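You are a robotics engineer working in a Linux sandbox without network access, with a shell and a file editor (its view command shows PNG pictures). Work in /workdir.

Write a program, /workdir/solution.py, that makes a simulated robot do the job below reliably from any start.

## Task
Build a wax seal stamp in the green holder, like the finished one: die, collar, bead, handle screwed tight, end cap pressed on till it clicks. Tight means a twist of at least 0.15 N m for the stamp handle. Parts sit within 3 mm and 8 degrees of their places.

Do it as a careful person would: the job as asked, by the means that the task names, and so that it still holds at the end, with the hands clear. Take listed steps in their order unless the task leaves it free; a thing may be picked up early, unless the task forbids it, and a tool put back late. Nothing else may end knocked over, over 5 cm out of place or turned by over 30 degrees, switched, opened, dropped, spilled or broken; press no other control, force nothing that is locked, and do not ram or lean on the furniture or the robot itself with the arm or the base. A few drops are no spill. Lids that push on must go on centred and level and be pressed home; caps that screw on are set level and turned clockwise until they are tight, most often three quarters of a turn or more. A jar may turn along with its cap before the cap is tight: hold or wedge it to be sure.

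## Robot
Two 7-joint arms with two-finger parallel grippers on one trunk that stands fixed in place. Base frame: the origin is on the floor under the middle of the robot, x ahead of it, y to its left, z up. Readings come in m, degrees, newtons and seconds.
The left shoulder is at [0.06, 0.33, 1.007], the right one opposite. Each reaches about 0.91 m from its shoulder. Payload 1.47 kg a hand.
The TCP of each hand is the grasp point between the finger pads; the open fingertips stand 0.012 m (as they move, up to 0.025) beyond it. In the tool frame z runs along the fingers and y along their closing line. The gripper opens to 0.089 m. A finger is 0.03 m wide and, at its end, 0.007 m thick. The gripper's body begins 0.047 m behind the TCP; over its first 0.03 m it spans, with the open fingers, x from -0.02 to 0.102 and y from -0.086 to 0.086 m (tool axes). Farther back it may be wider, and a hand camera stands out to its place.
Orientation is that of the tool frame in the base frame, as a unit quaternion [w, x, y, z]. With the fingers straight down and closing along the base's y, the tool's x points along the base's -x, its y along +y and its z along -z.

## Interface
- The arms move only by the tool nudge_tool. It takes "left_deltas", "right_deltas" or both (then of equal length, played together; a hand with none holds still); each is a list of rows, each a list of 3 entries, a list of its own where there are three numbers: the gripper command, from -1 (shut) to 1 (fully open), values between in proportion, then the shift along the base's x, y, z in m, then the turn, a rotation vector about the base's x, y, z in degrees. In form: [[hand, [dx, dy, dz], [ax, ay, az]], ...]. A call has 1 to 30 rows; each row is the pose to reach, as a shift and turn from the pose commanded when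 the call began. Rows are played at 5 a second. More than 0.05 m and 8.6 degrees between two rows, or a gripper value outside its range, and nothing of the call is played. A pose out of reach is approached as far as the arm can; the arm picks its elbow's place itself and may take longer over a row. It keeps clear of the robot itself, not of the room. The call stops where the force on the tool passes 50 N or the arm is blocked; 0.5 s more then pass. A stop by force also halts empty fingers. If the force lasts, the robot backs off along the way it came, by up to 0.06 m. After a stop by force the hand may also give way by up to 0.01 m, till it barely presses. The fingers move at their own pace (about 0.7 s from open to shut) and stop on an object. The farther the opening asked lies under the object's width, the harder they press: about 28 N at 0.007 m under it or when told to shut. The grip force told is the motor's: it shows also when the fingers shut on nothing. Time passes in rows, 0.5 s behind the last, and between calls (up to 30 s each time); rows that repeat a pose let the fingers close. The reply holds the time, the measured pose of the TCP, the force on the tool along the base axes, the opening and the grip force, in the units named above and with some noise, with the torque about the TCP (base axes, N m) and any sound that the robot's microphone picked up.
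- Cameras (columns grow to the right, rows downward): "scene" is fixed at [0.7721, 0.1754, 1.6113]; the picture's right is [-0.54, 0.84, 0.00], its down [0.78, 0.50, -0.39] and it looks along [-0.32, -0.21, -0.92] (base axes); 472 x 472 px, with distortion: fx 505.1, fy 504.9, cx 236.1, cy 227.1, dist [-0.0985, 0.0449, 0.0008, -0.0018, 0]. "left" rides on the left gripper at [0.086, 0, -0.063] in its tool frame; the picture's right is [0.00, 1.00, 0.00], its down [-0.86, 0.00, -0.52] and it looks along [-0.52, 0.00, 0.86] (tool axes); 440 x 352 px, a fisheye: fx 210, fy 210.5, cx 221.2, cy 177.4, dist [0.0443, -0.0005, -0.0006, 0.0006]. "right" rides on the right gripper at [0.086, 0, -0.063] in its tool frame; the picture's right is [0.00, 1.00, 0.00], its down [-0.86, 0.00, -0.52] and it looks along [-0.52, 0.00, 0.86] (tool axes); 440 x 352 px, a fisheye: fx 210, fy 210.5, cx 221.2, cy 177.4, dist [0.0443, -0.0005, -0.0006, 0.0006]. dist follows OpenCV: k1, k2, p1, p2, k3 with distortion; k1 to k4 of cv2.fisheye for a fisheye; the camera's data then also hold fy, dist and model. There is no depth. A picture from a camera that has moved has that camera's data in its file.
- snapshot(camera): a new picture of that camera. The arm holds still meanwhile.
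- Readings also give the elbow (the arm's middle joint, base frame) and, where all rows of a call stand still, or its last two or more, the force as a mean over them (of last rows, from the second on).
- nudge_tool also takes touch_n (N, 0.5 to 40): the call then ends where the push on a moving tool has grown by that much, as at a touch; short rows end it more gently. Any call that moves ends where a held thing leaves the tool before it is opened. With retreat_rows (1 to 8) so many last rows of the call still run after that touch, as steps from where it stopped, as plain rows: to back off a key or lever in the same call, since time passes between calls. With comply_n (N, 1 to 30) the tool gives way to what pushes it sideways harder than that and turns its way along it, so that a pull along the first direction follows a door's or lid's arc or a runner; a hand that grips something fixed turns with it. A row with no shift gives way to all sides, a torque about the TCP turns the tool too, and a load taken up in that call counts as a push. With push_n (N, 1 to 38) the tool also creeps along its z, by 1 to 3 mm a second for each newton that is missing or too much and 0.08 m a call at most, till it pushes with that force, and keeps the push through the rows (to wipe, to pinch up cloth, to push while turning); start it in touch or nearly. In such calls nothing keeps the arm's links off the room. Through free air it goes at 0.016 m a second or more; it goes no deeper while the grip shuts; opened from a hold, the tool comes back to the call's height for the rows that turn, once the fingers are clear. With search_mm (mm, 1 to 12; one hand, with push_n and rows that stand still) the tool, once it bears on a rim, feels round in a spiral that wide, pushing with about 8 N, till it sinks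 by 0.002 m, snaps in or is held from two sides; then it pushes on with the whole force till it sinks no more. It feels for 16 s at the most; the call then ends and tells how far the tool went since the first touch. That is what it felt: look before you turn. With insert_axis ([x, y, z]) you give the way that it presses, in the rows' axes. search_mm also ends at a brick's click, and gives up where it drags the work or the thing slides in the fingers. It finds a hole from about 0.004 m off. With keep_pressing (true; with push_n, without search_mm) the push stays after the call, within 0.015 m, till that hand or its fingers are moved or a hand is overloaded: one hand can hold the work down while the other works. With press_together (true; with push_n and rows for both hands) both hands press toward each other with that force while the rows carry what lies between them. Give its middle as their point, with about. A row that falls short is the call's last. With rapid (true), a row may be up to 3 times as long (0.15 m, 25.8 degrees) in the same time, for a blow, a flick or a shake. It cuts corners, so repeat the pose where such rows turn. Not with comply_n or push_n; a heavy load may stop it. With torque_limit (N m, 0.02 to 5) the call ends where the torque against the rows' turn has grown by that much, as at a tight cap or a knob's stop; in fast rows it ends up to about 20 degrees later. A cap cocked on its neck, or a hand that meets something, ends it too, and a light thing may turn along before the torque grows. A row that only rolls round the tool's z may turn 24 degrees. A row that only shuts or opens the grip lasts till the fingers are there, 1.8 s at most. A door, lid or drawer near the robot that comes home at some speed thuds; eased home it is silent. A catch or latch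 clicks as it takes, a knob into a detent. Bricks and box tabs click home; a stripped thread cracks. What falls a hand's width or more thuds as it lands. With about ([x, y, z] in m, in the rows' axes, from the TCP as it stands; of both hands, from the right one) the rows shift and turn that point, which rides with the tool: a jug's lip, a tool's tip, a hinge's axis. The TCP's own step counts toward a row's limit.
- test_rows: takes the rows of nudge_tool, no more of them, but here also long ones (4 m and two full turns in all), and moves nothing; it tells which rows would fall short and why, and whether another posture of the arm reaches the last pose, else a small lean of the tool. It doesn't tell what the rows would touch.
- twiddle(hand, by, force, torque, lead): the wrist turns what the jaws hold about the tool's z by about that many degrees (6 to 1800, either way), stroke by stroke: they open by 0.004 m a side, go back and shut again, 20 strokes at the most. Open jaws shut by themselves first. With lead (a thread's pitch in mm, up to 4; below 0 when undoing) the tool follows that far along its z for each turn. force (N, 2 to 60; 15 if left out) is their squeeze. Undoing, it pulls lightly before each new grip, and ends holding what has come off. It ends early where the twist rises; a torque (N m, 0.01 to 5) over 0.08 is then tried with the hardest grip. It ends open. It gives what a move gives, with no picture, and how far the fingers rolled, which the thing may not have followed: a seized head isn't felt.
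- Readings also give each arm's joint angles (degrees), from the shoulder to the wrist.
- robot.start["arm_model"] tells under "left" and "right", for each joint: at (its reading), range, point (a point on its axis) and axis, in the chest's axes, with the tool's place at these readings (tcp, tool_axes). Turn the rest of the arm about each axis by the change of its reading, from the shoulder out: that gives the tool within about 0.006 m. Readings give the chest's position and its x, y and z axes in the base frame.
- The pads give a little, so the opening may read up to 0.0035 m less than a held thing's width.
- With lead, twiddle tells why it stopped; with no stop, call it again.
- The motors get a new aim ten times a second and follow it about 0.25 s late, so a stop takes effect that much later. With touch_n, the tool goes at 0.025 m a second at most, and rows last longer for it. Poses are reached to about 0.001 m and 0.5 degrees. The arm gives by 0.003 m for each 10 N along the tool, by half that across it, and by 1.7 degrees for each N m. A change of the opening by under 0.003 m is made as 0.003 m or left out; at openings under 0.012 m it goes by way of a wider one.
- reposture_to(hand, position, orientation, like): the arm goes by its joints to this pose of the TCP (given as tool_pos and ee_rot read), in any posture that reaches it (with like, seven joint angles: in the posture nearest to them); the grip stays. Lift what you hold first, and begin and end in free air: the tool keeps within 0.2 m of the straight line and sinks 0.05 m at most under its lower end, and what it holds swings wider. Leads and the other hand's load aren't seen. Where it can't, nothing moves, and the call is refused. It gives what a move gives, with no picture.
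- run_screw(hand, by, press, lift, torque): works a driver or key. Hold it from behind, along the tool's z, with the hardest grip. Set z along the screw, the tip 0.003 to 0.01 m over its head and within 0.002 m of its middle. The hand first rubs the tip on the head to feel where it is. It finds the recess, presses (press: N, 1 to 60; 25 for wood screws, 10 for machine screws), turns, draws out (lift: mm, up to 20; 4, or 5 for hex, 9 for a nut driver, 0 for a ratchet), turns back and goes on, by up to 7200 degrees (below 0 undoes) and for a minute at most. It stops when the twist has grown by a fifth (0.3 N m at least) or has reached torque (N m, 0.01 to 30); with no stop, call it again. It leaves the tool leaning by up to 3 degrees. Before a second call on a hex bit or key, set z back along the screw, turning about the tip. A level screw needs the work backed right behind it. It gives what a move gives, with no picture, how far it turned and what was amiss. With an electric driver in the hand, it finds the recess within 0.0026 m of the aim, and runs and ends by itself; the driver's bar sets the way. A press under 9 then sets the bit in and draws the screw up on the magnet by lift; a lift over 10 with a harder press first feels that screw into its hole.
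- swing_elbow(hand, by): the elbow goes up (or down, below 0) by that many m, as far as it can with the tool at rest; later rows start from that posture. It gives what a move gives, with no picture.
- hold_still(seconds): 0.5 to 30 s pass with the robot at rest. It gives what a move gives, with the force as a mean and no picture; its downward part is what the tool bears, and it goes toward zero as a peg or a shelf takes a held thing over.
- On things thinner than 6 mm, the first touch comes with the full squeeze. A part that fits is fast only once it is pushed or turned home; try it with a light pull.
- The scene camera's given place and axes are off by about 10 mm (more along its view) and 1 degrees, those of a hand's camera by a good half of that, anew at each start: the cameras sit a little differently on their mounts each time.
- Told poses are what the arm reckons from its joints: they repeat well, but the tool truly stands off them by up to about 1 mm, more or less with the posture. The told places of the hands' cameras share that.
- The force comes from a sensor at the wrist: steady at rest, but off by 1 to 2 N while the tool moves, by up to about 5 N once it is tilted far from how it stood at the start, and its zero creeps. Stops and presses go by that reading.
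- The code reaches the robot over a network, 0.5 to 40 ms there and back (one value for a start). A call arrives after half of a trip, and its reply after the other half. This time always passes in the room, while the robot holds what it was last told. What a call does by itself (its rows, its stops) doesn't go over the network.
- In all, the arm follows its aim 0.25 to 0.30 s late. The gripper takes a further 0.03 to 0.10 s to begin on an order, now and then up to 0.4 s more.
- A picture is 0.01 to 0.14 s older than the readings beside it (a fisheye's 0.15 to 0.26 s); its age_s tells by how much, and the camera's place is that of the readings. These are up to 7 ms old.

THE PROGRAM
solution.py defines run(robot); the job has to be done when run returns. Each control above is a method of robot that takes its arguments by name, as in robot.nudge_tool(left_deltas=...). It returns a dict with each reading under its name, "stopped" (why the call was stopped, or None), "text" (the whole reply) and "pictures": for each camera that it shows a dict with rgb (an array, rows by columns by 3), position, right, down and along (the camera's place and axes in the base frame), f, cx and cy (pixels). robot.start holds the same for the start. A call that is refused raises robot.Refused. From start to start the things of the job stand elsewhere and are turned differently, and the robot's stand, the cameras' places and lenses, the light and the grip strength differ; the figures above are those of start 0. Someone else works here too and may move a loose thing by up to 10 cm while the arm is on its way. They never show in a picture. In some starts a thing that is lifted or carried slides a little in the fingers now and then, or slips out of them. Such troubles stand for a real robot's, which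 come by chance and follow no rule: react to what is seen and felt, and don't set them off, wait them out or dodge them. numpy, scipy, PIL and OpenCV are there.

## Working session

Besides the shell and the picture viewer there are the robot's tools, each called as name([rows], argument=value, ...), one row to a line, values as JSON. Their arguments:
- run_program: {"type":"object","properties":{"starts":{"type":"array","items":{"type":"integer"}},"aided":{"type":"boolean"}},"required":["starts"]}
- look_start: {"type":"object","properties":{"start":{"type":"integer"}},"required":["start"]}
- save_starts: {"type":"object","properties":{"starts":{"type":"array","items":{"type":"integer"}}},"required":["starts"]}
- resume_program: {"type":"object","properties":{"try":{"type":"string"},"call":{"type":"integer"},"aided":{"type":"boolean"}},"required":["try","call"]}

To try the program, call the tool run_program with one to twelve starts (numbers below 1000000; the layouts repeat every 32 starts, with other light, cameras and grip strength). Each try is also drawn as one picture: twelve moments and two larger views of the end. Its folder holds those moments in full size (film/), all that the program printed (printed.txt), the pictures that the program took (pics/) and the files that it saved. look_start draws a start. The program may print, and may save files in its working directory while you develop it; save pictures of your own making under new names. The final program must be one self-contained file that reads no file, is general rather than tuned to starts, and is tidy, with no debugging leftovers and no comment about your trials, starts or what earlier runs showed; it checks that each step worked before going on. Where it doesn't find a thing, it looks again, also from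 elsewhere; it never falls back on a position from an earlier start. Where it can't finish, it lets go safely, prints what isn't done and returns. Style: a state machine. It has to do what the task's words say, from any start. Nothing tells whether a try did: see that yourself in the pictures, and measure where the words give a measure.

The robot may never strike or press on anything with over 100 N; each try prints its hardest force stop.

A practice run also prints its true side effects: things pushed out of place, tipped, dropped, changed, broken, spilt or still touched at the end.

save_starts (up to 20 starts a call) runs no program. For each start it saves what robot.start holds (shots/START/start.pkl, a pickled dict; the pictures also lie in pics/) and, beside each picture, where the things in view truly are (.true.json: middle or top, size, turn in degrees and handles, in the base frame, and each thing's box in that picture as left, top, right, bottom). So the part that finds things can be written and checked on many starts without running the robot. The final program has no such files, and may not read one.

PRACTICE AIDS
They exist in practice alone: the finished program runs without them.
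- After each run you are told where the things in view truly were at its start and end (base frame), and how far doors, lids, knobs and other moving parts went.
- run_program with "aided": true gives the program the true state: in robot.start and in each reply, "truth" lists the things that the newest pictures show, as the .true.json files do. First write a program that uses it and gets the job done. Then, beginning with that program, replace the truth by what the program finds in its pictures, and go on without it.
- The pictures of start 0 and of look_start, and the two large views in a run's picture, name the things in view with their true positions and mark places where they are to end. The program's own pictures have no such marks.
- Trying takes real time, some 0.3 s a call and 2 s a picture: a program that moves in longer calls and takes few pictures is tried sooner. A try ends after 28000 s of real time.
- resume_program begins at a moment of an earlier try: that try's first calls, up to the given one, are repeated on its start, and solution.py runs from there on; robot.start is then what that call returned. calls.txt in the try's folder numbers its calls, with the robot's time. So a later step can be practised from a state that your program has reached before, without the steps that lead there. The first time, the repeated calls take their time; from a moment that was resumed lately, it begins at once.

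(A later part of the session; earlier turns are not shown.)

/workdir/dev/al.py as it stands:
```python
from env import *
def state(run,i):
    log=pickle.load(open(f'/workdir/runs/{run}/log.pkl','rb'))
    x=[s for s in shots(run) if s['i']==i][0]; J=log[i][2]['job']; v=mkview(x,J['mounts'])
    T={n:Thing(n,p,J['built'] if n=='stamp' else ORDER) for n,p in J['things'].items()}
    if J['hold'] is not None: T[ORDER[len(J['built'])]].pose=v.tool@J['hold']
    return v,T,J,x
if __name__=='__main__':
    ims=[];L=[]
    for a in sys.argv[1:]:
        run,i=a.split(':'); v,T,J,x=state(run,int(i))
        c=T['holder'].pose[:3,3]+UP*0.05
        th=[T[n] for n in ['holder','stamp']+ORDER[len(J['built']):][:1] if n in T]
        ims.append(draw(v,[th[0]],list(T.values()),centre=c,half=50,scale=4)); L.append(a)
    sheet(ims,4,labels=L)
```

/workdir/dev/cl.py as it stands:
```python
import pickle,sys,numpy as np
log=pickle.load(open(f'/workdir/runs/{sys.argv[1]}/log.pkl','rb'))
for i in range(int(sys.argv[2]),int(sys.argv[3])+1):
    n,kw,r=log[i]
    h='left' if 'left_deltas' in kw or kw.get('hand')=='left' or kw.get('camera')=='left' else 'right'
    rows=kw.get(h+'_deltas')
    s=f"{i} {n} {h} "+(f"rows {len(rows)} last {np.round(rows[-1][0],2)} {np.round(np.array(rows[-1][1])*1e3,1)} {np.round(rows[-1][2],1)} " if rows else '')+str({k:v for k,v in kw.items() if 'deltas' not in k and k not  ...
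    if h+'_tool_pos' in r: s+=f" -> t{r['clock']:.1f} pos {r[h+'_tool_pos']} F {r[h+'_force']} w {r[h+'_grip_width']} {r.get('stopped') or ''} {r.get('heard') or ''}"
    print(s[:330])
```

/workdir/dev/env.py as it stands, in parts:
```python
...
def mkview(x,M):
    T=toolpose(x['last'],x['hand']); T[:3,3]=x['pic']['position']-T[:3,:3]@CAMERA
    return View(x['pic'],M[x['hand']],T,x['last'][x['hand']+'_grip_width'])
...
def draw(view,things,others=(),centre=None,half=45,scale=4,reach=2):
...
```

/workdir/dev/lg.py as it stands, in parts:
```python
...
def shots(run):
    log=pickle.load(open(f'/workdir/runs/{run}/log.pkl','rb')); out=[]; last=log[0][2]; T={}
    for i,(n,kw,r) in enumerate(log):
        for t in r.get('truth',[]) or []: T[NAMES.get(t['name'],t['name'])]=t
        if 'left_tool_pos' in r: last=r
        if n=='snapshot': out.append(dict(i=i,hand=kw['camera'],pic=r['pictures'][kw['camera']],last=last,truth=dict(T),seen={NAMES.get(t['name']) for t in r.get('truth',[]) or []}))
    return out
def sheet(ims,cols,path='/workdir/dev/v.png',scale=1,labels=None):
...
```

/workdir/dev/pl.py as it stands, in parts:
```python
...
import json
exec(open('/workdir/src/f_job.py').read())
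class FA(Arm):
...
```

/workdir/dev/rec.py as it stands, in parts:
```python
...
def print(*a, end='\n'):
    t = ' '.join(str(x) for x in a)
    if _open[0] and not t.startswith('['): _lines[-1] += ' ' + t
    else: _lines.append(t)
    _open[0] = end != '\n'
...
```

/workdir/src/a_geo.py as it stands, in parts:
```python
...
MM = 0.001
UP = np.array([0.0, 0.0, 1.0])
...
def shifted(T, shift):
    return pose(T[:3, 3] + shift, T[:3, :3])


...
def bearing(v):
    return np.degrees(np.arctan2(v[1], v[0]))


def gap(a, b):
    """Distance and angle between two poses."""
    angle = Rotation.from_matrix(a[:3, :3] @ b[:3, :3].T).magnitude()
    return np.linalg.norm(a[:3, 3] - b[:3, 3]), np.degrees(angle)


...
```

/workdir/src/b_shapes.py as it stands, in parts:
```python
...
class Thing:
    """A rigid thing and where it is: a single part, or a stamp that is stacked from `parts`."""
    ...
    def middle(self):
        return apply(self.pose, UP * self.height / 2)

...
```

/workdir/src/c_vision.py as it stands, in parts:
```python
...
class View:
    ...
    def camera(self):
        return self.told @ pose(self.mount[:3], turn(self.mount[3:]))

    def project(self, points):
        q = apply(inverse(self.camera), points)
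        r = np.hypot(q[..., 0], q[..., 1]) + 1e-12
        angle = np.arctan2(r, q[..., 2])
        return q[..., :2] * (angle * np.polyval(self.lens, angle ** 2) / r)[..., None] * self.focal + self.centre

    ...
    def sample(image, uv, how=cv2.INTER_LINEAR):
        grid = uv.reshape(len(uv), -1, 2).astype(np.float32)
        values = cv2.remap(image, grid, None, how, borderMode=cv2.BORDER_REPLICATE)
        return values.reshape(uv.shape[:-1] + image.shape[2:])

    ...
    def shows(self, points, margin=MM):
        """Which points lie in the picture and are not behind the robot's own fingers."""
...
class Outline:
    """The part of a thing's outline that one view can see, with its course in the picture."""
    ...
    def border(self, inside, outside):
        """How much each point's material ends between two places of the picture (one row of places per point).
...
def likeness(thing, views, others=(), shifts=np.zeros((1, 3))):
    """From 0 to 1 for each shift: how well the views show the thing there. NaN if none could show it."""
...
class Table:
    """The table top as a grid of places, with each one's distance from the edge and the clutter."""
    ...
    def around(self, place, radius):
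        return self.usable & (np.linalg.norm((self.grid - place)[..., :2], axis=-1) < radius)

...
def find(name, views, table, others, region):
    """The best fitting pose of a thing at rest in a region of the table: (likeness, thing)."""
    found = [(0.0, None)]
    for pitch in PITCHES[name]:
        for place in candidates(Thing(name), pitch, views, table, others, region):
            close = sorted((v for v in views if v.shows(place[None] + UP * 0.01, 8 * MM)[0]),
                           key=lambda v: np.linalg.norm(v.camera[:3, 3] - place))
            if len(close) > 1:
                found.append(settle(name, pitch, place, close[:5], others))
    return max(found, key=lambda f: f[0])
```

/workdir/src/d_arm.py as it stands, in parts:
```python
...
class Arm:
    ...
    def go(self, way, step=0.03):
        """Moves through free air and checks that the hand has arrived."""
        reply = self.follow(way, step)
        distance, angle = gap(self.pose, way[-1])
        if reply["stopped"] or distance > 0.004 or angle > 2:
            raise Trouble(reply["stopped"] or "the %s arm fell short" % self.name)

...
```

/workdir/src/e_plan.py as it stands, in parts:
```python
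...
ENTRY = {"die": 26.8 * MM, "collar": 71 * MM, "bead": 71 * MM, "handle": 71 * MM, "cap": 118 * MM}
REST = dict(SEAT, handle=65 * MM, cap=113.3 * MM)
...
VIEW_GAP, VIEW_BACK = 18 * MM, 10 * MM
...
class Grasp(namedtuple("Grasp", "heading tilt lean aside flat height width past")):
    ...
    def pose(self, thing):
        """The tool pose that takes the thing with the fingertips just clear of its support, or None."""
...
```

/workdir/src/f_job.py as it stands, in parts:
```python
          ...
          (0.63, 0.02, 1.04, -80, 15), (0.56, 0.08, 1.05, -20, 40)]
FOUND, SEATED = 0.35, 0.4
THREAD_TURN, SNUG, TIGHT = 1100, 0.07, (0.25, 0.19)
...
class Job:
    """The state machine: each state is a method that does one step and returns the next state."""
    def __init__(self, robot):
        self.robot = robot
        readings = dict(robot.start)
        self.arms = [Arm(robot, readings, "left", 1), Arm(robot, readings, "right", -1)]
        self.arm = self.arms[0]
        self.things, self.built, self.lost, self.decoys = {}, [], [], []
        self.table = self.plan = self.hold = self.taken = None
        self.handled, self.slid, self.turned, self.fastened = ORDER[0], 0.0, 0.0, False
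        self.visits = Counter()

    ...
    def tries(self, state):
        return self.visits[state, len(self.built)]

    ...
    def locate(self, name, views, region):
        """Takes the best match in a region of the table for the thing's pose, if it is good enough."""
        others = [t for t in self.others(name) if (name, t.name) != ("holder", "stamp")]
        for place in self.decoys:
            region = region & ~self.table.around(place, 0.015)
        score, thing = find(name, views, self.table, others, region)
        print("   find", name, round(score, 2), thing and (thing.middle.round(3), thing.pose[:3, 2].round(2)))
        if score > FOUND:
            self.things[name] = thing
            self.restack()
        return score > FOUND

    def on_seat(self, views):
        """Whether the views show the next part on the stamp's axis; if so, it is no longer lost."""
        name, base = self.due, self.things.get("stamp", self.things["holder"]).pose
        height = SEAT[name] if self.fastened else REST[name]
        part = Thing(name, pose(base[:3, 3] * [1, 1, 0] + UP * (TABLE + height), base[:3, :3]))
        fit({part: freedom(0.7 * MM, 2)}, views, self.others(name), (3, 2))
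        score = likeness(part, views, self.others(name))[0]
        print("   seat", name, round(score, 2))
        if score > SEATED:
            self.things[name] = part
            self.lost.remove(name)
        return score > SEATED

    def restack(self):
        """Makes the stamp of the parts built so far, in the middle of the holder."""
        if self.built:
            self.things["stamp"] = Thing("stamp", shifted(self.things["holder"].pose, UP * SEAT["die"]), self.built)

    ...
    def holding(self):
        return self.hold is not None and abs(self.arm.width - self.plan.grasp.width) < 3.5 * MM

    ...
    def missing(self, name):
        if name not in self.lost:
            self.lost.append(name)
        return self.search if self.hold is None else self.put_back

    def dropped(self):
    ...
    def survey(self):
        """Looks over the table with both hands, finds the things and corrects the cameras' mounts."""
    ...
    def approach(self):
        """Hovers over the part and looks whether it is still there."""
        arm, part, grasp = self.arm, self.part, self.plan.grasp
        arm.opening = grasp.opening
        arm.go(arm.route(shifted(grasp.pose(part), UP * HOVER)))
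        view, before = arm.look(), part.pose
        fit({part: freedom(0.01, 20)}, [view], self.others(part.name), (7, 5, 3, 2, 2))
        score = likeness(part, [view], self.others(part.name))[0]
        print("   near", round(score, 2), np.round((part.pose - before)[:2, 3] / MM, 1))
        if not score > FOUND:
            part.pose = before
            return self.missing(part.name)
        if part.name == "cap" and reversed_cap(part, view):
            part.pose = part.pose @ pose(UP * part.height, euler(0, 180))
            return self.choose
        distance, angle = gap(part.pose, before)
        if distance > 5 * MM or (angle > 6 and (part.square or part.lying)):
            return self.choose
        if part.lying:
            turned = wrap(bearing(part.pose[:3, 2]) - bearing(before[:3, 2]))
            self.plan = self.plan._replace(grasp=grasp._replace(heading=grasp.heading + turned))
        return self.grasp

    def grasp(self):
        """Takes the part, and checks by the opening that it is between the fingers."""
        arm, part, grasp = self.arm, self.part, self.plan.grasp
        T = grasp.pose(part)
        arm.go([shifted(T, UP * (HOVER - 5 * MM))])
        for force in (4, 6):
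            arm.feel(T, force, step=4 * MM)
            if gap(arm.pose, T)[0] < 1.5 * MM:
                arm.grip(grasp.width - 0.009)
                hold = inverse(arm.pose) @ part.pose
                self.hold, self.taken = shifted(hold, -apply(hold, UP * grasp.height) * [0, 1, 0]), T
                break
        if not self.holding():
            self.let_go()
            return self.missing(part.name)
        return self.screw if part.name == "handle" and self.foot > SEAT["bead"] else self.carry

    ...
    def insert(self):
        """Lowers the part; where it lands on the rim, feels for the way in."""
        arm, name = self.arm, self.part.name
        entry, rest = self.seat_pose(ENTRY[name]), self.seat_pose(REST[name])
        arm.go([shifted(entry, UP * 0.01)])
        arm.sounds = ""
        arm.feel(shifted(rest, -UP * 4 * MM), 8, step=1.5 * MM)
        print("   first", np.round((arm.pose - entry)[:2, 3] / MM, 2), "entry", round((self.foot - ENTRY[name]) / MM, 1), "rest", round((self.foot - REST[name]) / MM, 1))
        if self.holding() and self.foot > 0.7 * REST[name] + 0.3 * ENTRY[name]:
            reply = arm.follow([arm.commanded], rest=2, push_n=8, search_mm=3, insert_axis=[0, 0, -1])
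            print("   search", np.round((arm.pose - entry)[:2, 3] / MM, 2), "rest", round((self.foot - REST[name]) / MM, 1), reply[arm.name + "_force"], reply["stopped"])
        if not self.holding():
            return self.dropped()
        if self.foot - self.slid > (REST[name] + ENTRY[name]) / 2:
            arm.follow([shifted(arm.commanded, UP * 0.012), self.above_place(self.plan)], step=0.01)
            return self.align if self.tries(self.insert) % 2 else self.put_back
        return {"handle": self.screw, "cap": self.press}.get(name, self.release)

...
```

```bash
cd /workdir/dev; sed -n 1,45p ../runs/021_start20/trace.txt; python3 cl.py 021_start20 24 36; grep -h "hold \[" ../runs/021_*/trace.txt | awk '{print $NF}' | tr '\n' ' '
```

```text
[0 0s] survey
   find holder 0.89 (array([0.674, 0.069, 0.773]), array([0., 0., 1.]))
   find sample 0.49 (array([ 0.689, -0.214,  0.81 ]), array([0., 0., 1.]))
   find bead 0.9 (array([ 0.692, -0.077,  0.767]), array([0., 0., 1.]))
   find handle 0.7 (array([0.638, 0.19 , 0.774]), array([0.98, 0.13, 0.14]))
   find cap 0.88 (array([ 0.681, -0.151,  0.765]), array([0., 0., 1.]))
   find die 0.83 (array([0.567, 0.111, 0.784]), array([0., 0., 1.]))
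   find collar 0.68 (array([ 0.606, -0.089,  0.766]), array([0., 0., 1.]))
[23 56s] choose
die left mount [-38.   0.   0.] 0 False [-1. -0.  0.] [0.68 0.07]
[25 86s] approach
   pic 27 true-believed [ -3.9 -50.   -0.5] tilt 0 yaw 162.0
   near 0.0 [1.7 0.1]
[27 92s] search
   holder [ 0.01 -0.01] 1.0    seat die 0.0
   find die 0.91 (array([0.563, 0.061, 0.784]), array([0., 0., 1.]))
[33 103s] inspect
   pic 35 true-believed [ 0.5  0.3 -0.5] tilt 0 yaw 162.0
   pic 37 true-believed [ 0.5  0.3 -0.5] tilt 0 yaw 162.0
   pic 39 true-believed [ 0.5  0.3 -0.5] tilt 0 yaw 162.0
   find die 0.88 (array([0.562, 0.06 , 0.784]), array([0., 0., 1.]))
[39 122s] choose
die left mount [-43.   0.   0.] 0 False [-11.  -0.   0.] [0.68 0.07]
[40 122s] approach
   pic 42 true-believed [ 0.5  0.9 -0.5] tilt 0 yaw 162.0
   near 0.86 [-0.2  0. ]
[42 130s] grasp
[45 135s] carry
[46 138s] align
   pic 47 true-believed [ -9.7   2.3 -10.5] tilt 26 yaw -169.0
   hold [-1.1  -0.36] slid 0.0 0.1 [0.01]
   holder [-0.36 -0.34] 1.0
[47 138s] insert
   first [ 2.19 -0.37] entry 12.9 rest 17.7
   search [2.79 0.23] rest 15.1 [1.9, -0.5, 6.0] None
[51 161s] align
   pic 52 true-believed [-8.8  2.8 -8.9] tilt 30 yaw -166.0
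   hold [-0.    0.43] slid 2.2 0.1 [0.]
   holder [0.01 0.09] 1.0
[53 162s] align
   pic 54 true-believed [-8.3  1.9 -8.9] tilt 30 yaw -167.0
   hold [0.26 0.02] slid 0.0 0.1 [0.]
   holder [ 0.34 -0.16] 1.0
[54 162s] insert
   first [3.69 0.62] entry 10.4 rest 15.2
24 nudge_tool right rows 21 last 1.0 [-135.9 -331.7   83.8] [ -7.   39.6 -19.2] {} -> t86.2 pos [0.3996, -0.4208, 1.0298] F [-0.1, -0.2, 0.4] w 0.0888  
25 test_rows left rows 12 last 1.0 [ 275.2 -349.6 -200.2] [ 0.   0.  -0.9] {}
26 nudge_tool left rows 23 last -0.47 [ 166.9 -309.  -187.2] [  0.    0.  -38.4] {} -> t91.9 pos [0.5673, 0.1115, 0.8428] F [0.4, -0.1, -0.2] w 0.0236  
27 snapshot left {}
28 nudge_tool left rows 16 last 1.0 [-4.1 13.3 90.2] [ -8.4  -5.7 -34.9] {} -> t95.7 pos [0.5631, 0.1252, 0.9335] F [0.3, 0.0, 0.0] w 0.0888  
29 snapshot left {}
30 nudge_tool left rows 15 last 1.0 [-8.6 -7.7  0.4] [-0. -0. 50.] {} -> t99.2 pos [0.5548, 0.1171, 0.9333] F [0.0, 0.0, -0.2] w 0.0888  
31 snapshot left {}
32 nudge_tool left rows 15 last 1.0 [  0.1 -11.7  -0. ] [ 0.  0. 50.] {} -> t102.8 pos [0.5547, 0.1055, 0.9336] F [0.3, 0.2, -0.2] w 0.0888  
33 snapshot left {}
34 nudge_tool left rows 30 last 1.0 [  7.8 -30.7 -90.5] [  -0.    -0.  -114.8] {} -> t111.6 pos [0.5625, 0.075, 0.8432] F [0.2, 0.1, -0.3] w 0.0888  
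35 snapshot left {}
36 nudge_tool left rows 23 last 1.0 [-11.4  -6.7   0.3] [ 0.  0. 60.] {} -> t116.8 pos [0.551, 0.0676, 0.8435] F [0.3, 0.0, -0.2] w 0.0888  
[0.04] [0.78] [0.88] [0.58] [0.66] [0.49] [0.61] [0.74] [0.39] [0.58] [0.68] [0.77] [0.98] [0.52] [0.68] [0.73] [0.99] [1.] [0.75] [0.77] [0.01] [0.] [0.] [0.48] [0.81] [0.87] [0.67] [0.69] [0.89] [0.3] [0.93] [0.85] [0.84] [0.52] [0.88] [1.] [0.71] [0.8] [0.89] [0.9] [0.93] [0.73] [0.9] 
```

```bash
cd /workdir/dev; python3 cl.py 021_start20 41 47; python3 - <<'E'
from env import *
from al import state
ims=[];L=[]
for run,i in [('021_start20',42),('021_start20',47),('021_start12',27),('021_start12',32)]:
    v,T,J,x=state(run,i)
    ims.append(draw(v,[T['die']],list(T.values()),half=70,scale=3)); L.append(run+':%d'%i)
    ims.append(draw(v,[],centre=T['die'].middle,half=70,scale=3)); L.append('')
sheet(ims,4,labels=L)
E
```

```text
41 nudge_tool left rows 25 last -0.47 [11.8  6.8 -0.9] [  1.1  10.7 -74.9] {} -> t130.0 pos [0.5632, 0.061, 0.8432] F [0.0, 0.0, -0.1] w 0.0236  
42 snapshot left {}
43 nudge_tool left rows 4 last -0.47 [-0.4  0.2 -4.4] [0. 0. 0.] {} -> t131.4 pos [0.5628, 0.0612, 0.8381] F [0.1, 0.0, 0.1] w 0.0236  
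44 nudge_tool left rows 9 last -0.47 [  0.   0. -30.] [0. 0. 0.] {'touch_n': 4} -> t133.7 pos [0.5623, 0.0608, 0.8088] F [0.2, 0.1, 0.1] w 0.0236  
45 nudge_tool left rows 3 last -1.0 [0. 0. 0.] [0. 0. 0.] {} -> t135.0 pos [0.5623, 0.0608, 0.8088] F [0.5, 0.1, 0.1] w 0.0076  
46 nudge_tool left rows 13 last -1.0 [103.1  12.2  44.8] [ 0.   0.  32.4] {} -> t138.3 pos [0.6659, 0.0734, 0.8528] F [0.0, 0.2, -0.9] w 0.0076  
47 snapshot left {}
```

View /workdir/dev/v.png

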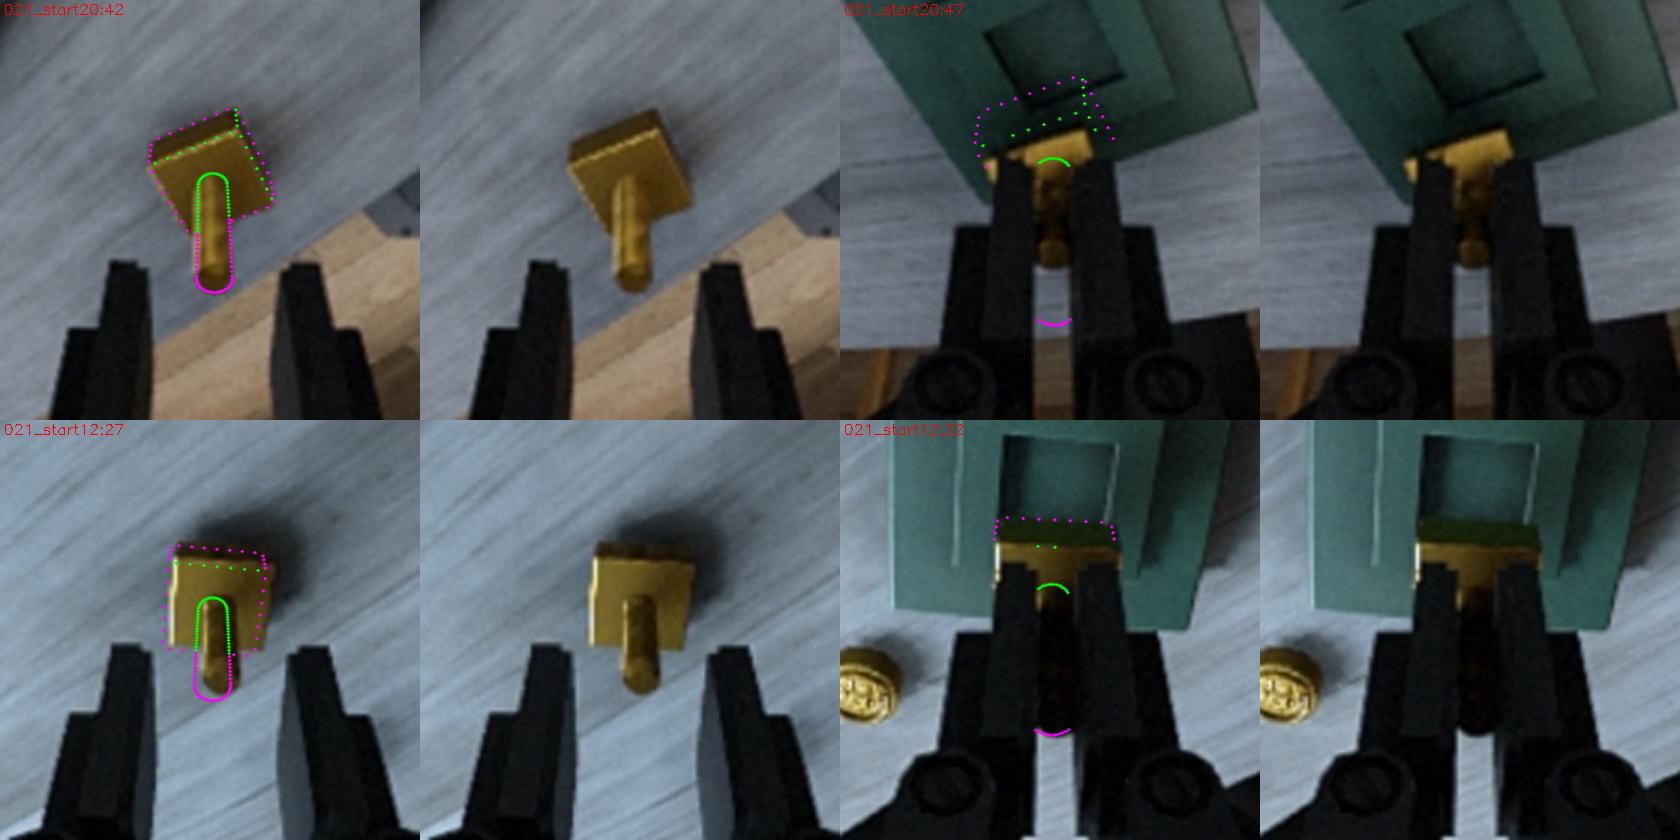

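```bash
cd /workdir; for f in runs/021_*/trace.txt runs/018_*/trace.txt; do echo -n "$(echo $f | cut -d/ -f2) "; awk '/^(die|collar|bead|handle|cap) (left|right)/{p=$1} /first \[/{printf "| %s %s ", p, $0} /   search \[/{printf "S %s", $0}' $f | sed 's/first//g; s/  */ /g; s/search//g; s/stopped[^|]*//g; s/it sank[^|]*//g; s/the tool[^|]*//g' | cut -c1-420; echo; done
```

```text
021_start12 | die [ 0.98 -0.49] entry -5.0 rest -0.2 | collar [0.9 0.1] entry -35.8 rest 0.6 | bead [ 0.56 -0.42] entry -24.1 rest 0.1 | handle [-0.17 0.01] entry -5.7 rest 0.3 | cap [0.34 0.36] entry -5.0 rest -0.3 

021_start13 | die [ 0.74 -0.33] entry -4.9 rest -0.1 | collar [1.02 0.95] entry -0.4 rest 36.0 S  [-1.68 -0.45] rest -0.5 [0.3, 0.2, 1.8] | bead [0.67 0.43] entry -24.3 rest -0.1 | handle [ 0.11 -0.55] entry -6.8 rest -0.8 | cap [-0.06 -0.22] entry -5.3 rest -0.6 

021_start16 | die [ 0.59 -0.03] entry -2.4 rest 2.4 S  [0.59 1.17] rest -3.3 [-1.5, -6.0, 8.6] None| collar [ 0.68 -0.12] entry -36.5 rest -0.1 | bead [ 0.39 -0.19] entry -24.7 rest -0.5 | handle [ 0.17 -0.82] entry -6.2 rest -0.2 | cap [ 0.86 -0.19] entry -4.9 rest -0.2 

021_start17 | die [ 0.24 -0.92] entry -2.0 rest 2.8 S  [-3.36 -6.62] rest 0.8 [0.7, 0.3, 0.4] | collar [0.42 0.58] entry -35.6 rest 0.8 | bead [ 0.79 -0.23] entry -24.5 rest -0.3 | handle [-0.05 -0.77] entry -6.2 rest -0.2 | cap [ 0.56 -0.63] entry -4.7 rest 0.0 

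021_start20 | die [ 2.19 -0.37] entry 12.9 rest 17.7 S  [2.79 0.23] rest 15.1 [1.9, -0.5, 6.0] None| die [3.69 0.62] entry 10.4 rest 15.2 S  [ 5.39 -0.88] rest 13.1 [1.6, 0.6, 7.5] None| die [ 0.44 -0.52] entry -1.0 rest 3.8 S  [-2.16 0.08] rest 0.4 [-0.4, 0.0, 0.6] | collar [ 1.42 -0.55] entry -36.2 rest 0.2 | bead [-0.42 0.16] entry -23.9 rest 0.3 | handle [0.18 0.09] entry -5.9 rest 0.1 | cap [ 0.66 -0.4 ] entry -5.1 rest -0.

021_start25 | die [-0.06 -0.06] entry -1.1 rest 3.7 S  [-1.36 0.94] rest -2.4 [2.0, -1.2, 6.8] None| collar [ 1.1 -0.57] entry -27.8 rest 8.6 | bead [0.23 1.04] entry -23.8 rest 0.4 | handle [ 0.01 -0.09] entry -6.3 rest -0.3 | cap [ 0.81 -0.95] entry -4.6 rest 0.1 

021_start30 | die [0.31 0.11] entry -5.0 rest -0.2 | collar [ 0.6 -0.66] entry -36.3 rest 0.1 | bead [ 0.55 -0.52] entry -24.4 rest -0.2 | handle [ 1.42 -0.12] entry -0.3 rest 5.7 S  [-1.58 -0.72] rest -0.4 [0.1, 0.6, 1.1] | cap [ 1.26 -0.02] entry -4.9 rest -0.2 

021_start7 | die [0.02 0.35] entry -3.3 rest 1.5 S  [0.02 0.05] rest 0.0 [1.4, 0.9, 3.4] None| collar [ 0.61 -0.24] entry -36.4 rest 0.0 | bead [ 0.71 -0.03] entry -24.0 rest 0.2 | handle [ 0.33 -0.39] entry -6.1 rest -0.1 | cap [ 0.86 -0.16] entry -4.9 rest -0.2 

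018_start1 | die [-0.1 -0.08] entry -4.9 rest -0.1 

018_start10 | die [ 0.31 -0.02] entry 0.1 rest 4.9 S  [-2.49 -0.62] rest -0.2 [0.7, -0.1, 0.8] | collar [ 0.47 -0.22] entry -36.8 rest -0.4 | bead [-0.53 0.3 ] entry -24.2 rest -0.0 | handle [0.1 0.01] entry -5.1 rest 0.9 | cap [0.77 0.11] entry -5.0 rest -0.3 

018_start13 | die [ 0.48 -0.01] entry -5.0 rest -0.2 | collar [0.25 0.28] entry -36.5 rest -0.1 | bead [0.68 0.13] entry -24.5 rest -0.3 | handle [-0.28 -0.12] entry -6.7 rest -0.7 | cap [0.85 0.23] entry -0.4 rest 4.3 S  [0.65 1.33] rest 4.0 [0.4, -1.3, 7.3] None| cap [ 1.12 -0.22] entry -0.6 rest 4.1 S  [-0.68 0.68] rest 4.2 [1.2, 0.2, 7.2] None| cap [ 0.86 -0.55] entry -0.3 rest 4.4 S  [1.16 0.35] rest 4.3 [-0.4, -1.0, 7.7] N

018_start18 | die [-0.3 -0.02] entry -2.7 rest 2.1 S  [-1.7 -2.02] rest 0.1 [-0.1, -0.2, 0.7] | collar [0.73 0.16] entry -34.0 rest 2.4 S  [1.53 2.06] rest 1.6 [-0.1, -0.9, 1.7] | bead [0.92 0.4 ] entry -21.8 rest 2.4 S  [1.22 1.9 ] rest 2.3 [-0.2, -5.6, 8.6] None| handle [ 0.66 -0.65] entry -6.1 rest -0.1 | cap [0.27 0.22] entry -5.1 rest -0.4 

018_start21 | die [0.8 0.46] entry 0.1 rest 4.9 S  [-1.5 -1.64] rest -0.5 [0.8, -0.9, 6.9] None| collar [0.36 0.45] entry -36.3 rest 0.1 | bead [-0.11 -0.89] entry -24.1 rest 0.1 | handle [0.85 1.05] entry -4.9 rest 1.1 | cap [ 0.49 -0.11] entry -4.8 rest -0.1 

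018_start30 | die [ 0.81 -0.17] entry -4.8 rest 0.0 | collar [ 0.58 -0.23] entry -36.0 rest 0.4 | bead [ 0.45 -0.16] entry -24.7 rest -0.5 

018_start5 | die [0.24 0.2 ] entry -4.3 rest 0.5 | collar [0.72 0.42] entry -36.2 rest 0.2 | bead [-0.08 -0.46] entry -24.5 rest -0.3 | handle [-0.3 -0.08] entry -6.0 rest 0.0 | cap [ 0.28 -0.58] entry -4.5 rest 0.2 

018_start7 | die [0.03 0.09] entry -1.6 rest 3.2 S  [-5.47 0.09] rest 0.3 [0.3, -0.2, 1.3] | collar [0.34 0.01] entry -35.7 rest 0.7 | bead [ 0.9 -0.54] entry -24.3 rest -0.1 
```

```bash
cd /workdir/dev; cat > sv.py <<'E'
from env import *
def survey_views(run):
    log=pickle.load(open(f'/workdir/runs/{run}/log.pkl','rb'))
    S=shots(run); J=[log[s['i']][2]['job'] for s in S if log[s['i']][2].get('job',{}).get('state') not in ('survey',None)]
    M={k:v.copy() for k,v in J[0]['mounts'].items()}
    return [mkview(x,M) for x in S[:10]],J[0],S[9]['truth'],M
if __name__=='__main__':
    ims=[];L=[]
    for run in sys.argv[1:]:
        V,J,truth,M=survey_views(run); tb=Table(V)
        w=np.array([v.shows(tb.grid,3*MM)*1.0 for v in V]); 
        best=np.array([w[i]/np.linalg.norm(v.camera[:3,3]-tb.grid,axis=-1) for i,v in enumerate(V)]).argmax(0)
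        C=np.array([v.sample(v.rgb,v.project(tb.grid)) for v in V]); im=np.take_along_axis(C,best[None,...,None],0)[0]
        im=cv2.resize(im,None,fx=2,fy=2,interpolation=cv2.INTER_CUBIC).clip(0,255).astype(np.uint8)
        for m,c in ((tb.usable,(255,0,0)),(tb.room>0.02,(0,255,0))):
            cs,_=cv2.findContours(cv2.resize(m.astype(np.uint8),None,fx=2,fy=2,interpolation=cv2.INTER_NEAREST),cv2.RETR_LIST,cv2.CHAIN_APPROX_NONE); cv2.drawContours(im,cs,-1,c,1)
        ims.append(im[::-1]); L.append(run)
    sheet(ims,4,labels=L)
E
python3 sv.py 021_start12 021_start20 021_start25 021_start7
```

```text
(no output)
```

View /workdir/dev/v.png

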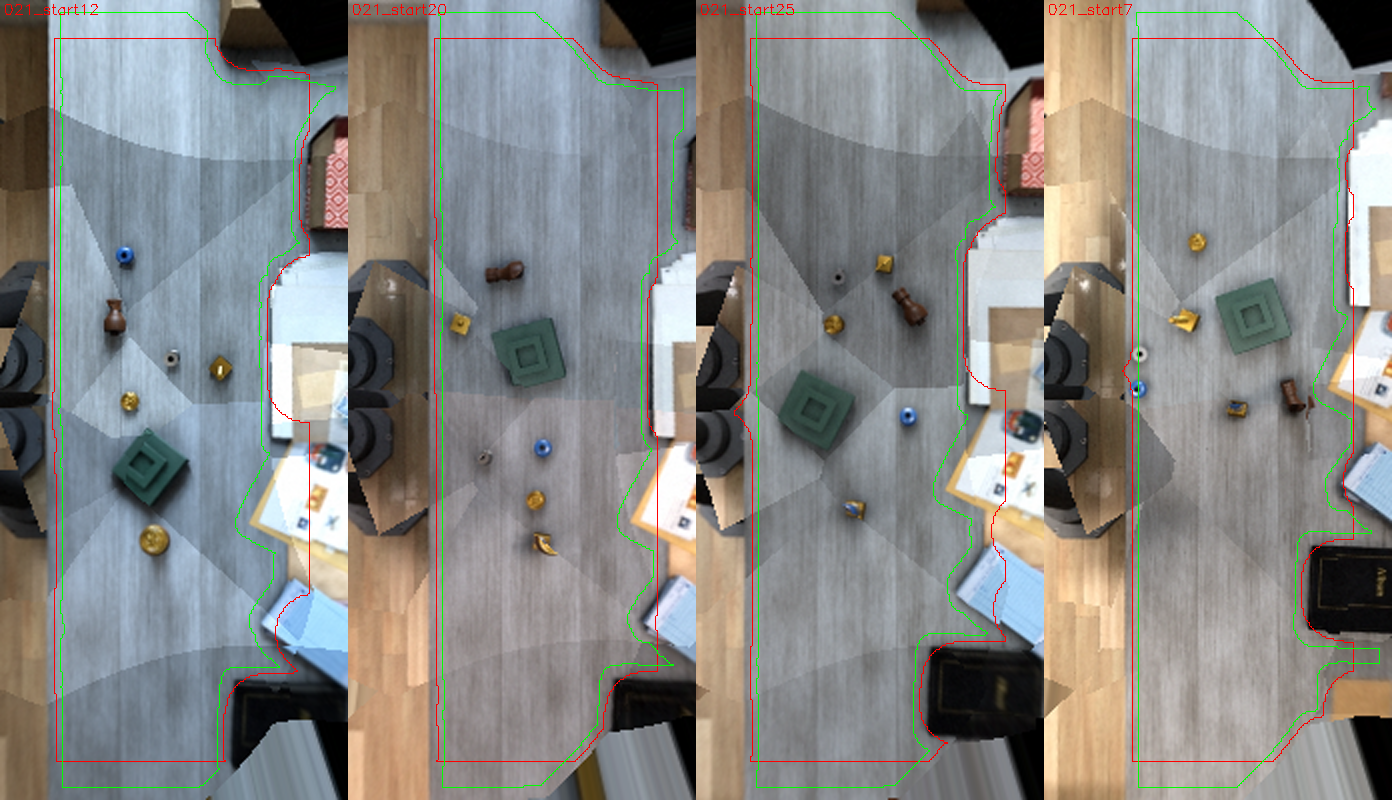

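```bash
cd /workdir/dev; python3 - <<'E'
from sv import *
ims=[];L=[]
for run in ['021_start12','021_start25','021_start7']:
    V,J,truth,M=survey_views(run)
    T={n:Thing(n,p) for n,p in J['things'].items()}
    s=T['sample']; print(run,truth['sample'],s.pose[:3,3],bearing(s.pose[:3,0]))
    close=sorted((v for v in V if v.shows(s.pose[None,:3,3]+UP*0.01,8*MM)[0]),key=lambda v:np.linalg.norm(v.camera[:3,3]-s.pose[:3,3]))[:5]
    for v in close:
        ln=Outline(s,v,list(T.values())); step=ln.across*2
        b=ln.border((ln.uv-step)[:,None],(ln.uv+step)[:,None])[:,0]
        print('   ',np.round(likeness(s,[v]),2),{c:(int(((ln.colour==c)&ln.telling).sum()),round(float(b[(ln.colour==c)&ln.telling].mean()),2)) for c in set(ln.colour[ln.telling])})
        ims.append(draw(v,[s],half=40,scale=4)); L.append('')
sheet(ims,5,labels=L)
E
```

```text
021_start12 {'name': 'finished seal stamp', 'centre': [0.64, -0.215, 0.811], 'size': [0.032, 0.032, 0.102], 'yaw': -100.0, 'tilt': 0, 'foot_top_z': [0.76, 0.862]} [ 0.64 -0.22  0.76] 79.93540079767338
    [0.3] {np.str_('brown'): (48, 0.12), np.str_('brass'): (29, 0.54)}
    [0.31] {np.str_('brown'): (48, 0.11), np.str_('brass'): (17, 0.76)}
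    [0.61] {np.str_('brown'): (58, 0.79), np.str_('brass'): (55, 0.6), np.str_('blue'): (17, 0.36)}
    [0.46] {np.str_('brown'): (54, 0.79), np.str_('brass'): (55, 0.37), np.str_('blue'): (15, 0.17)}
    [0.55] {np.str_('brown'): (70, 0.82), np.str_('steel'): (3, 0.07), np.str_('brass'): (56, 0.45), np.str_('blue'): (18, 0.41)}
021_start25 {'name': 'finished seal stamp', 'centre': [0.64, -0.165, 0.811], 'size': [0.032, 0.032, 0.102], 'yaw': -100.0, 'tilt': 0, 'foot_top_z': [0.76, 0.862]} [ 0.64 -0.17  0.76] 83.73662006649565
    [0.7] {np.str_('brown'): (54, 0.82), np.str_('brass'): (55, 0.74), np.str_('blue'): (16, 0.36)}
    [0.45] {np.str_('brown'): (36, 0.34), np.str_('brass'): (46, 0.64), np.str_('blue'): (6, 0.02)}
    [0.43] {np.str_('brown'): (48, 0.21), np.str_('brass'): (40, 0.74), np.str_('blue'): (2, 0.0)}
    [0.51] {np.str_('brown'): (44, 0.72), np.str_('brass'): (49, 0.59), np.str_('blue'): (14, 0.08)}
    [0.63] {np.str_('brown'): (58, 0.86), np.str_('steel'): (2, 0.0), np.str_('brass'): (55, 0.64), np.str_('blue'): (17, 0.4)}
021_start7 {'name': 'finished seal stamp', 'centre': [0.69, -0.015, 0.811], 'size': [0.032, 0.032, 0.102], 'yaw': -100.0, 'tilt': 0, 'foot_top_z': [0.76, 0.862]} [ 0.69 -0.02  0.76] 80.31115764975301
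    [0.65] {np.str_('brown'): (54, 0.73), np.str_('brass'): (55, 0.86), np.str_('blue'): (16, 0.34)}
    [0.52] {np.str_('brown'): (38, 0.47), np.str_('brass'): (43, 0.74), np.str_('blue'): (6, 0.01)}
    [0.77] {np.str_('brown'): (58, 0.88), np.str_('steel'): (2, 0.0), np.str_('brass'): (55, 0.81), np.str_('blue'): (17, 0.49)}
    [0.57] {np.str_('brown'): (36, 0.41), np.str_('brass'): (45, 0.75), np.str_('blue'): (9, 0.1)}
    [0.69] {np.str_('brown'): (54, 0.77), np.str_('brass'): (55, 0.86), np.str_('blue'): (17, 0.46)}
```

View /workdir/dev/v.png

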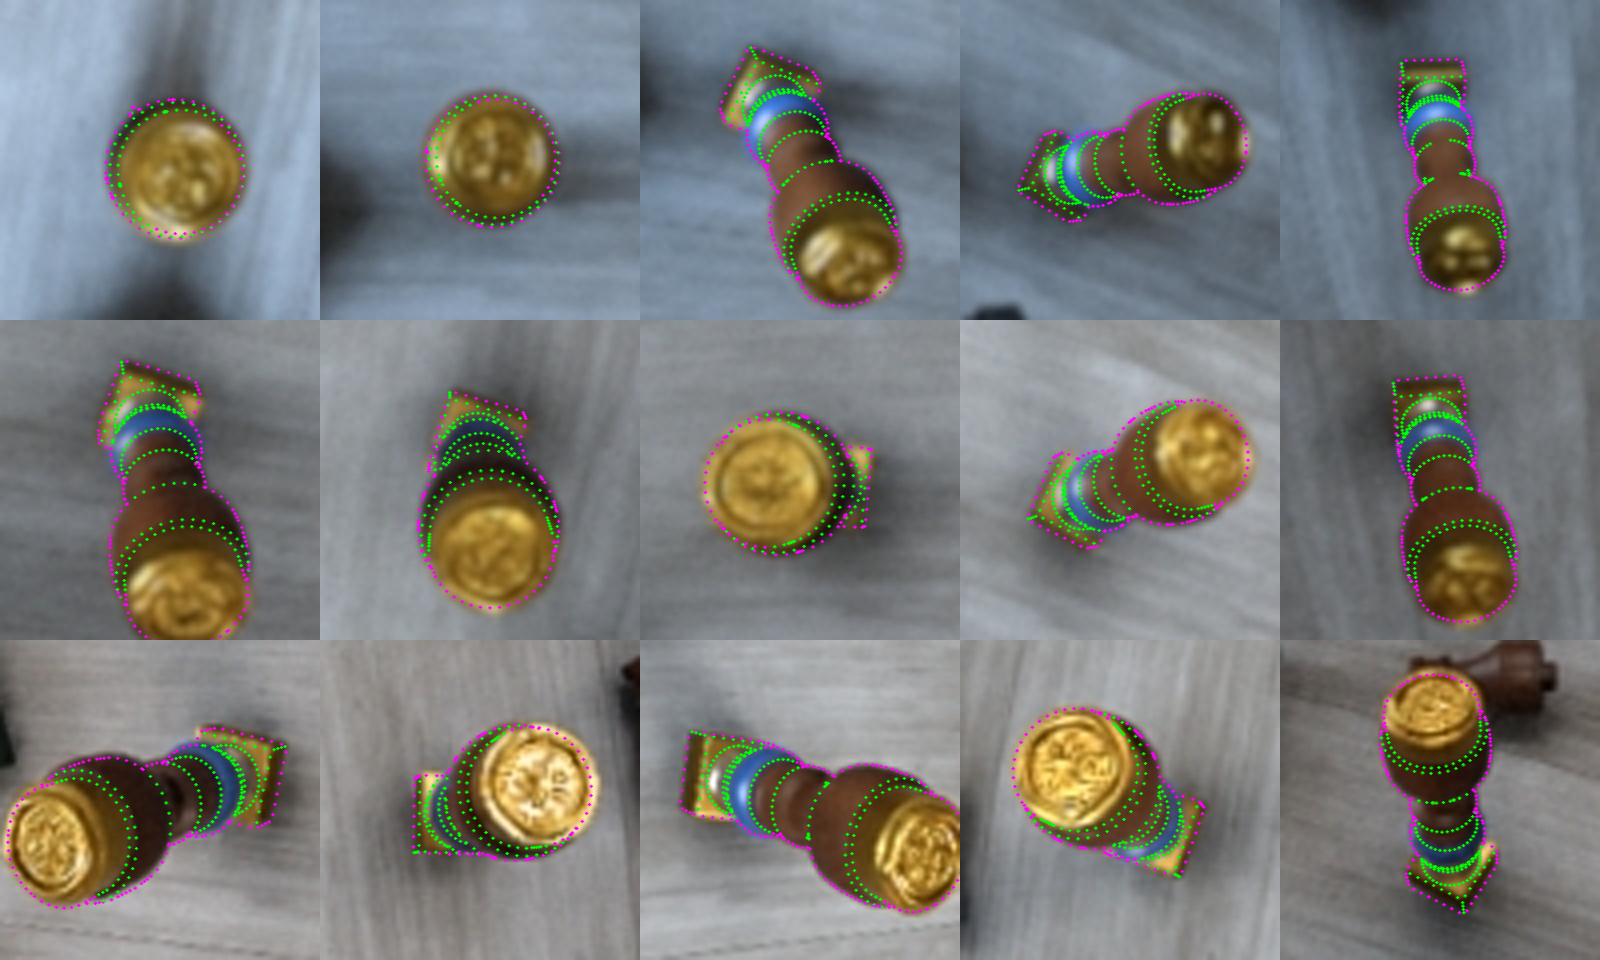

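```bash
cd /workdir; cp -r src src_021; python3 - <<'E'
import re
def sub(f,a,b):
    s=open(f).read(); assert s.count(a)==1,(f,a,s.count(a)); open(f,'w').write(s.replace(a,b))
c='src/c_vision.py'; j='src/f_job.py'
sub(c,'''    """The best fitting pose of a thing at rest in a region of the table: (likeness, thing)."""
    found = [(0.0, None)]
''','''    """The poses in which a thing may be at rest in a region of the table, as (likeness, thing)."""
    found = []
''')
sub(c,'''    return max(found, key=lambda f: f[0])''','''    return [(score, thing) for score, thing in found if score > (0.2 if name in ("holder", "sample") else 0.35)]''')
sub(j,'''        for place in self.decoys:
            region = region & ~self.table.around(place, 0.015)
        score, thing = find(name, views, self.table, others, region)
        print("   find", name, round(score, 2), thing and (thing.middle.round(3), thing.pose[:3, 2].round(2)))
        if score > FOUND:
            self.things[name] = thing
            self.restack()
        return score > FOUND
''','''        found = find(name, views, self.table, others, region)
        if found:
            self.things[name] = max(found, key=lambda f: f[0] - self.doubt(f[1]))[1]
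            self.restack()
        print("   find", name, *["%.2f %s" % (s, "*" * (t is self.things[name]) + str(t.middle.round(3)) + "ULI"[t.lying + 2 * t.inverted]) for s, t in sorted(found, key=lambda f: -f[0])[:3]] or ["0"])
        return bool(found)

    def doubt(self, thing):
        """What speaks against a match: it is far from the holder, or was looked for there in vain."""
        away = np.linalg.norm(thing.middle - self.things.get("holder", thing).middle)
        misses = [place for name, place in self.misses if name == thing.name]
        return 0.5 * away + 0.2 * sum(np.linalg.norm(thing.middle - place) < 0.015 for place in misses)
''')
sub(j,"self.things, self.built, self.lost, self.decoys = {}, [], [], []","self.things, self.built, self.lost, self.misses = {}, [], [], []")
sub(j,'''            self.lost.remove(name)
            self.decoys.clear()
        else:
            self.decoys.append(place)
''','''            self.lost.remove(name)
        else:
            self.misses.append((name, place))
''')
sub(j,'''        if name not in self.lost:
            self.lost.append(name)
        return self.search''','''        if name not in self.lost:
            self.lost.append(name)
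            self.misses.append((name, self.things[name].middle))
        return self.search''')
sub(j,"FOUND, SEATED = 0.35, 0.4","SEEN, SEATED = 0.4, 0.4")
sub(j,"if not score > FOUND:","if not score > SEEN:")
sub(j,'''            if gap(arm.pose, T)[0] < 1.5 * MM:
''','''            if (arm.pose - T)[2, 3] < 1.5 * MM:
''')
sub(j,'''        arm.go([shifted(entry, UP * 0.01)])
''','''        arm.go([shifted(entry, UP * VIEW_GAP)])
''')
sub(j,'''        if self.holding() and self.foot > 0.7 * REST[name] + 0.3 * ENTRY[name]:
''','''        askew = self.foot - self.slid > ENTRY[name] + 5 * MM
        if self.holding() and not askew and self.foot > 0.7 * REST[name] + 0.3 * ENTRY[name]:
''')
sub(j,"return self.align if self.tries(self.insert) % 2 else self.put_back","return self.align if self.tries(self.insert) % 2 and not askew else self.put_back")
E
cat > dev/svall.py <<'E'
import sys,glob,os
from env import *
exec(open('/workdir/src/f_job.py').read())
from multiprocessing import Pool
import io,contextlib
def one(run):
    log=pickle.load(open(f'/workdir/runs/{run}/log.pkl','rb'))
    class R: start=log[0][2]
    job=Job(R); S=shots(run)[:10]; M={a.name:a.mount for a in job.arms}
    V=[mkview(x,M) for x in S]
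    job.sweep=lambda shift=0:V
    for a in job.arms: a.reposture=a.go_home=lambda:None
    o=io.StringIO()
    with contextlib.redirect_stdout(o): job.survey()
    out=run
    for l in o.getvalue().split('\n'):
        m=re.findall(r'(\d\.\d\d) (\*?)\[([^\]]*)\](\w)',l)
        if not l.strip(): continue
        n=l.split()[1]
        if not m: out+=f' {n} NONE'; continue
        b=[x for x in m if x[1]][0]; p=np.array(b[2].split(),float)
        oth=[x for x in m if not x[1] and (np.linalg.norm(np.array(x[2].split(),float)-p)>0.02 or x[3]!=b[3])]
        t=S[9]['truth'].get(n); err=np.linalg.norm((np.array(t['centre'])-p)[:2]) if t else 0
        out+=f" {n[:3]} {b[0][1:]}"+('!!WRONG' if err>0.006 else '')+(f"({oth[0][0][1:]}{oth[0][3]}{'' if np.linalg.norm(np.array(oth[0][2].split(),float)-p)<0.02 else '@'+','.join(oth[0][2].split()[:2])})" if oth else '')
    return out
import re
if __name__=='__main__':
    runs=[os.path.basename(os.path.dirname(f)) for p in sys.argv[1:] for f in sorted(glob.glob(f'/workdir/runs/{p}*/log.pkl'))]
    with Pool(2) as P:
        for o in P.imap(one,runs): print(o,flush=True)
E
cd dev; export OMP_NUM_THREADS=1; time python3 svall.py 015 016 017 018 021
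```

```text
015_start1 hol .69 sam .67 bea .88(.48L) han .88(.36L@0.84,0.47) cap .94(.58U@0.69,-0.19) die .74 col .89(.60L)
015_start2 hol .93 sam .55 bea .84(.66L) han .83 cap .80(.71U@0.63,0.19) die .81 col .75(.53L)
015_start3 hol .75!!WRONG sam .64 bea .93(.44L) han .82!!WRONG cap .94!!WRONG(.77U@0.66,0.26) die .83 col .74(.58L)
015_start4 hol .71!!WRONG sam .56 bea .80(.47L) han .66 cap .81(.65U@0.72,-0.11) die .81 col .64(.58L)
016_start13 hol .95!!WRONG sam .51 bea .89(.50L) han .87 cap .73(.59U@0.53,-0.16) die .56 col .74(.57L)
016_start5 hol .78 sam .54 bea .93(.48L) han .77 cap .94(.65U@0.65,0.08) die .82 col .70(.44L)
016_start6 hol .73 sam .65 bea .93(.53L) han .87 cap .93(.65U@0.65,-0.05) die .91 col .78(.66L)
016_start9 hol .00 sam .65 bea .94(.50L) han .87!!WRONG cap .92(.74U@0.57,-0.01) die .84 col .76(.51L)
017_start0 hol .82!!WRONG sam .50 bea .83(.43L) han .77!!WRONG cap .94(.67U@0.62,0.2) die .79 col .86(.60L)
017_start1 hol .69 sam .66 bea .87(.52L) han .88 cap .94(.63U@0.69,-0.19) die .73 col .89(.56L)
018_start1 hol .68 sam .67 bea .86(.50L) han .88 cap .93(.61U@0.69,-0.19) die .74 col .89(.56L)
018_start10 hol .76 sam .53 bea .88(.59L) han .75 cap .70!!WRONG(.71U@0.69,-0.18) die NONE col .57(.36L)
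018_start13 hol .95!!WRONG sam .53 bea .89(.53L) han .87 cap .72(.58U@0.53,-0.16) die .49 col .79(.59L)
018_start18 hol .90 sam .70 bea .98(.46L) han .81 cap .88(.76U@0.56,-0.) die .84 col .69(.43L)
018_start21 hol .70!!WRONG sam .51 bea .91(.47L) han .70 cap .92(.65U@0.71,-0.09) die .89 col .70(.47L)
018_start30 hol .80!!WRONG sam .65 bea .86(.48L) han .82 cap .90(.71U@0.56,0.04) die .84 col .81(.54L)
018_start5 hol .78 sam .56 bea .92(.45L) han .78 cap .94(.64U@0.65,0.08) die .82!!WRONG col .70(.47L)
018_start7 hol .00!!WRONG sam .66 bea .96(.46L) han .75 cap .96(.67U@0.62,0.12) die .87 col .86(.56L)
021_start12 hol .87!!WRONG sam .44 bea .72!!WRONG(.51L) han .79 cap .73(.56U@0.73,0.05) die .58 col .66(.68L@0.86,0.37)
021_start13 hol .96!!WRONG sam .52 bea .89(.46L) han .86 cap .75(.56U@0.53,-0.16) die .59 col .77(.62L@0.81,-0.01)
021_start16 hol .65!!WRONG sam .40 bea .79(.52L) han .60 cap .77(.66U@0.63,-0.09) die .76 col .69(.48L)
021_start17 hol .68!!WRONG sam .62 bea .96(.51L) han .91 cap .95(.67U@0.61,-0.14) die .89 col .93(.65L)
021_start20 hol .89!!WRONG sam .49 bea .90(.39L) han .70 cap .88(.69U@0.57,0.11) die .83 col .68(.47L)
021_start25 hol .39 sam .53 bea .90(.37L) han .77!!WRONG cap .90(.63U@0.68,0.2) die .87 col .69(.56L@0.82,-0.01)
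021_start30 hol .79!!WRONG sam .63 bea .85(.45L) han .82 cap .89(.72U@0.56,0.04) die .84 col .81(.56L)
021_start7 hol .00!!WRONG sam .68 bea .96(.45L) han .76 cap .95(.66U@0.62,0.12) die .89 col .85(.56L)
real	5m52.411s
user	11m17.369s
sys	0m8.291s
```

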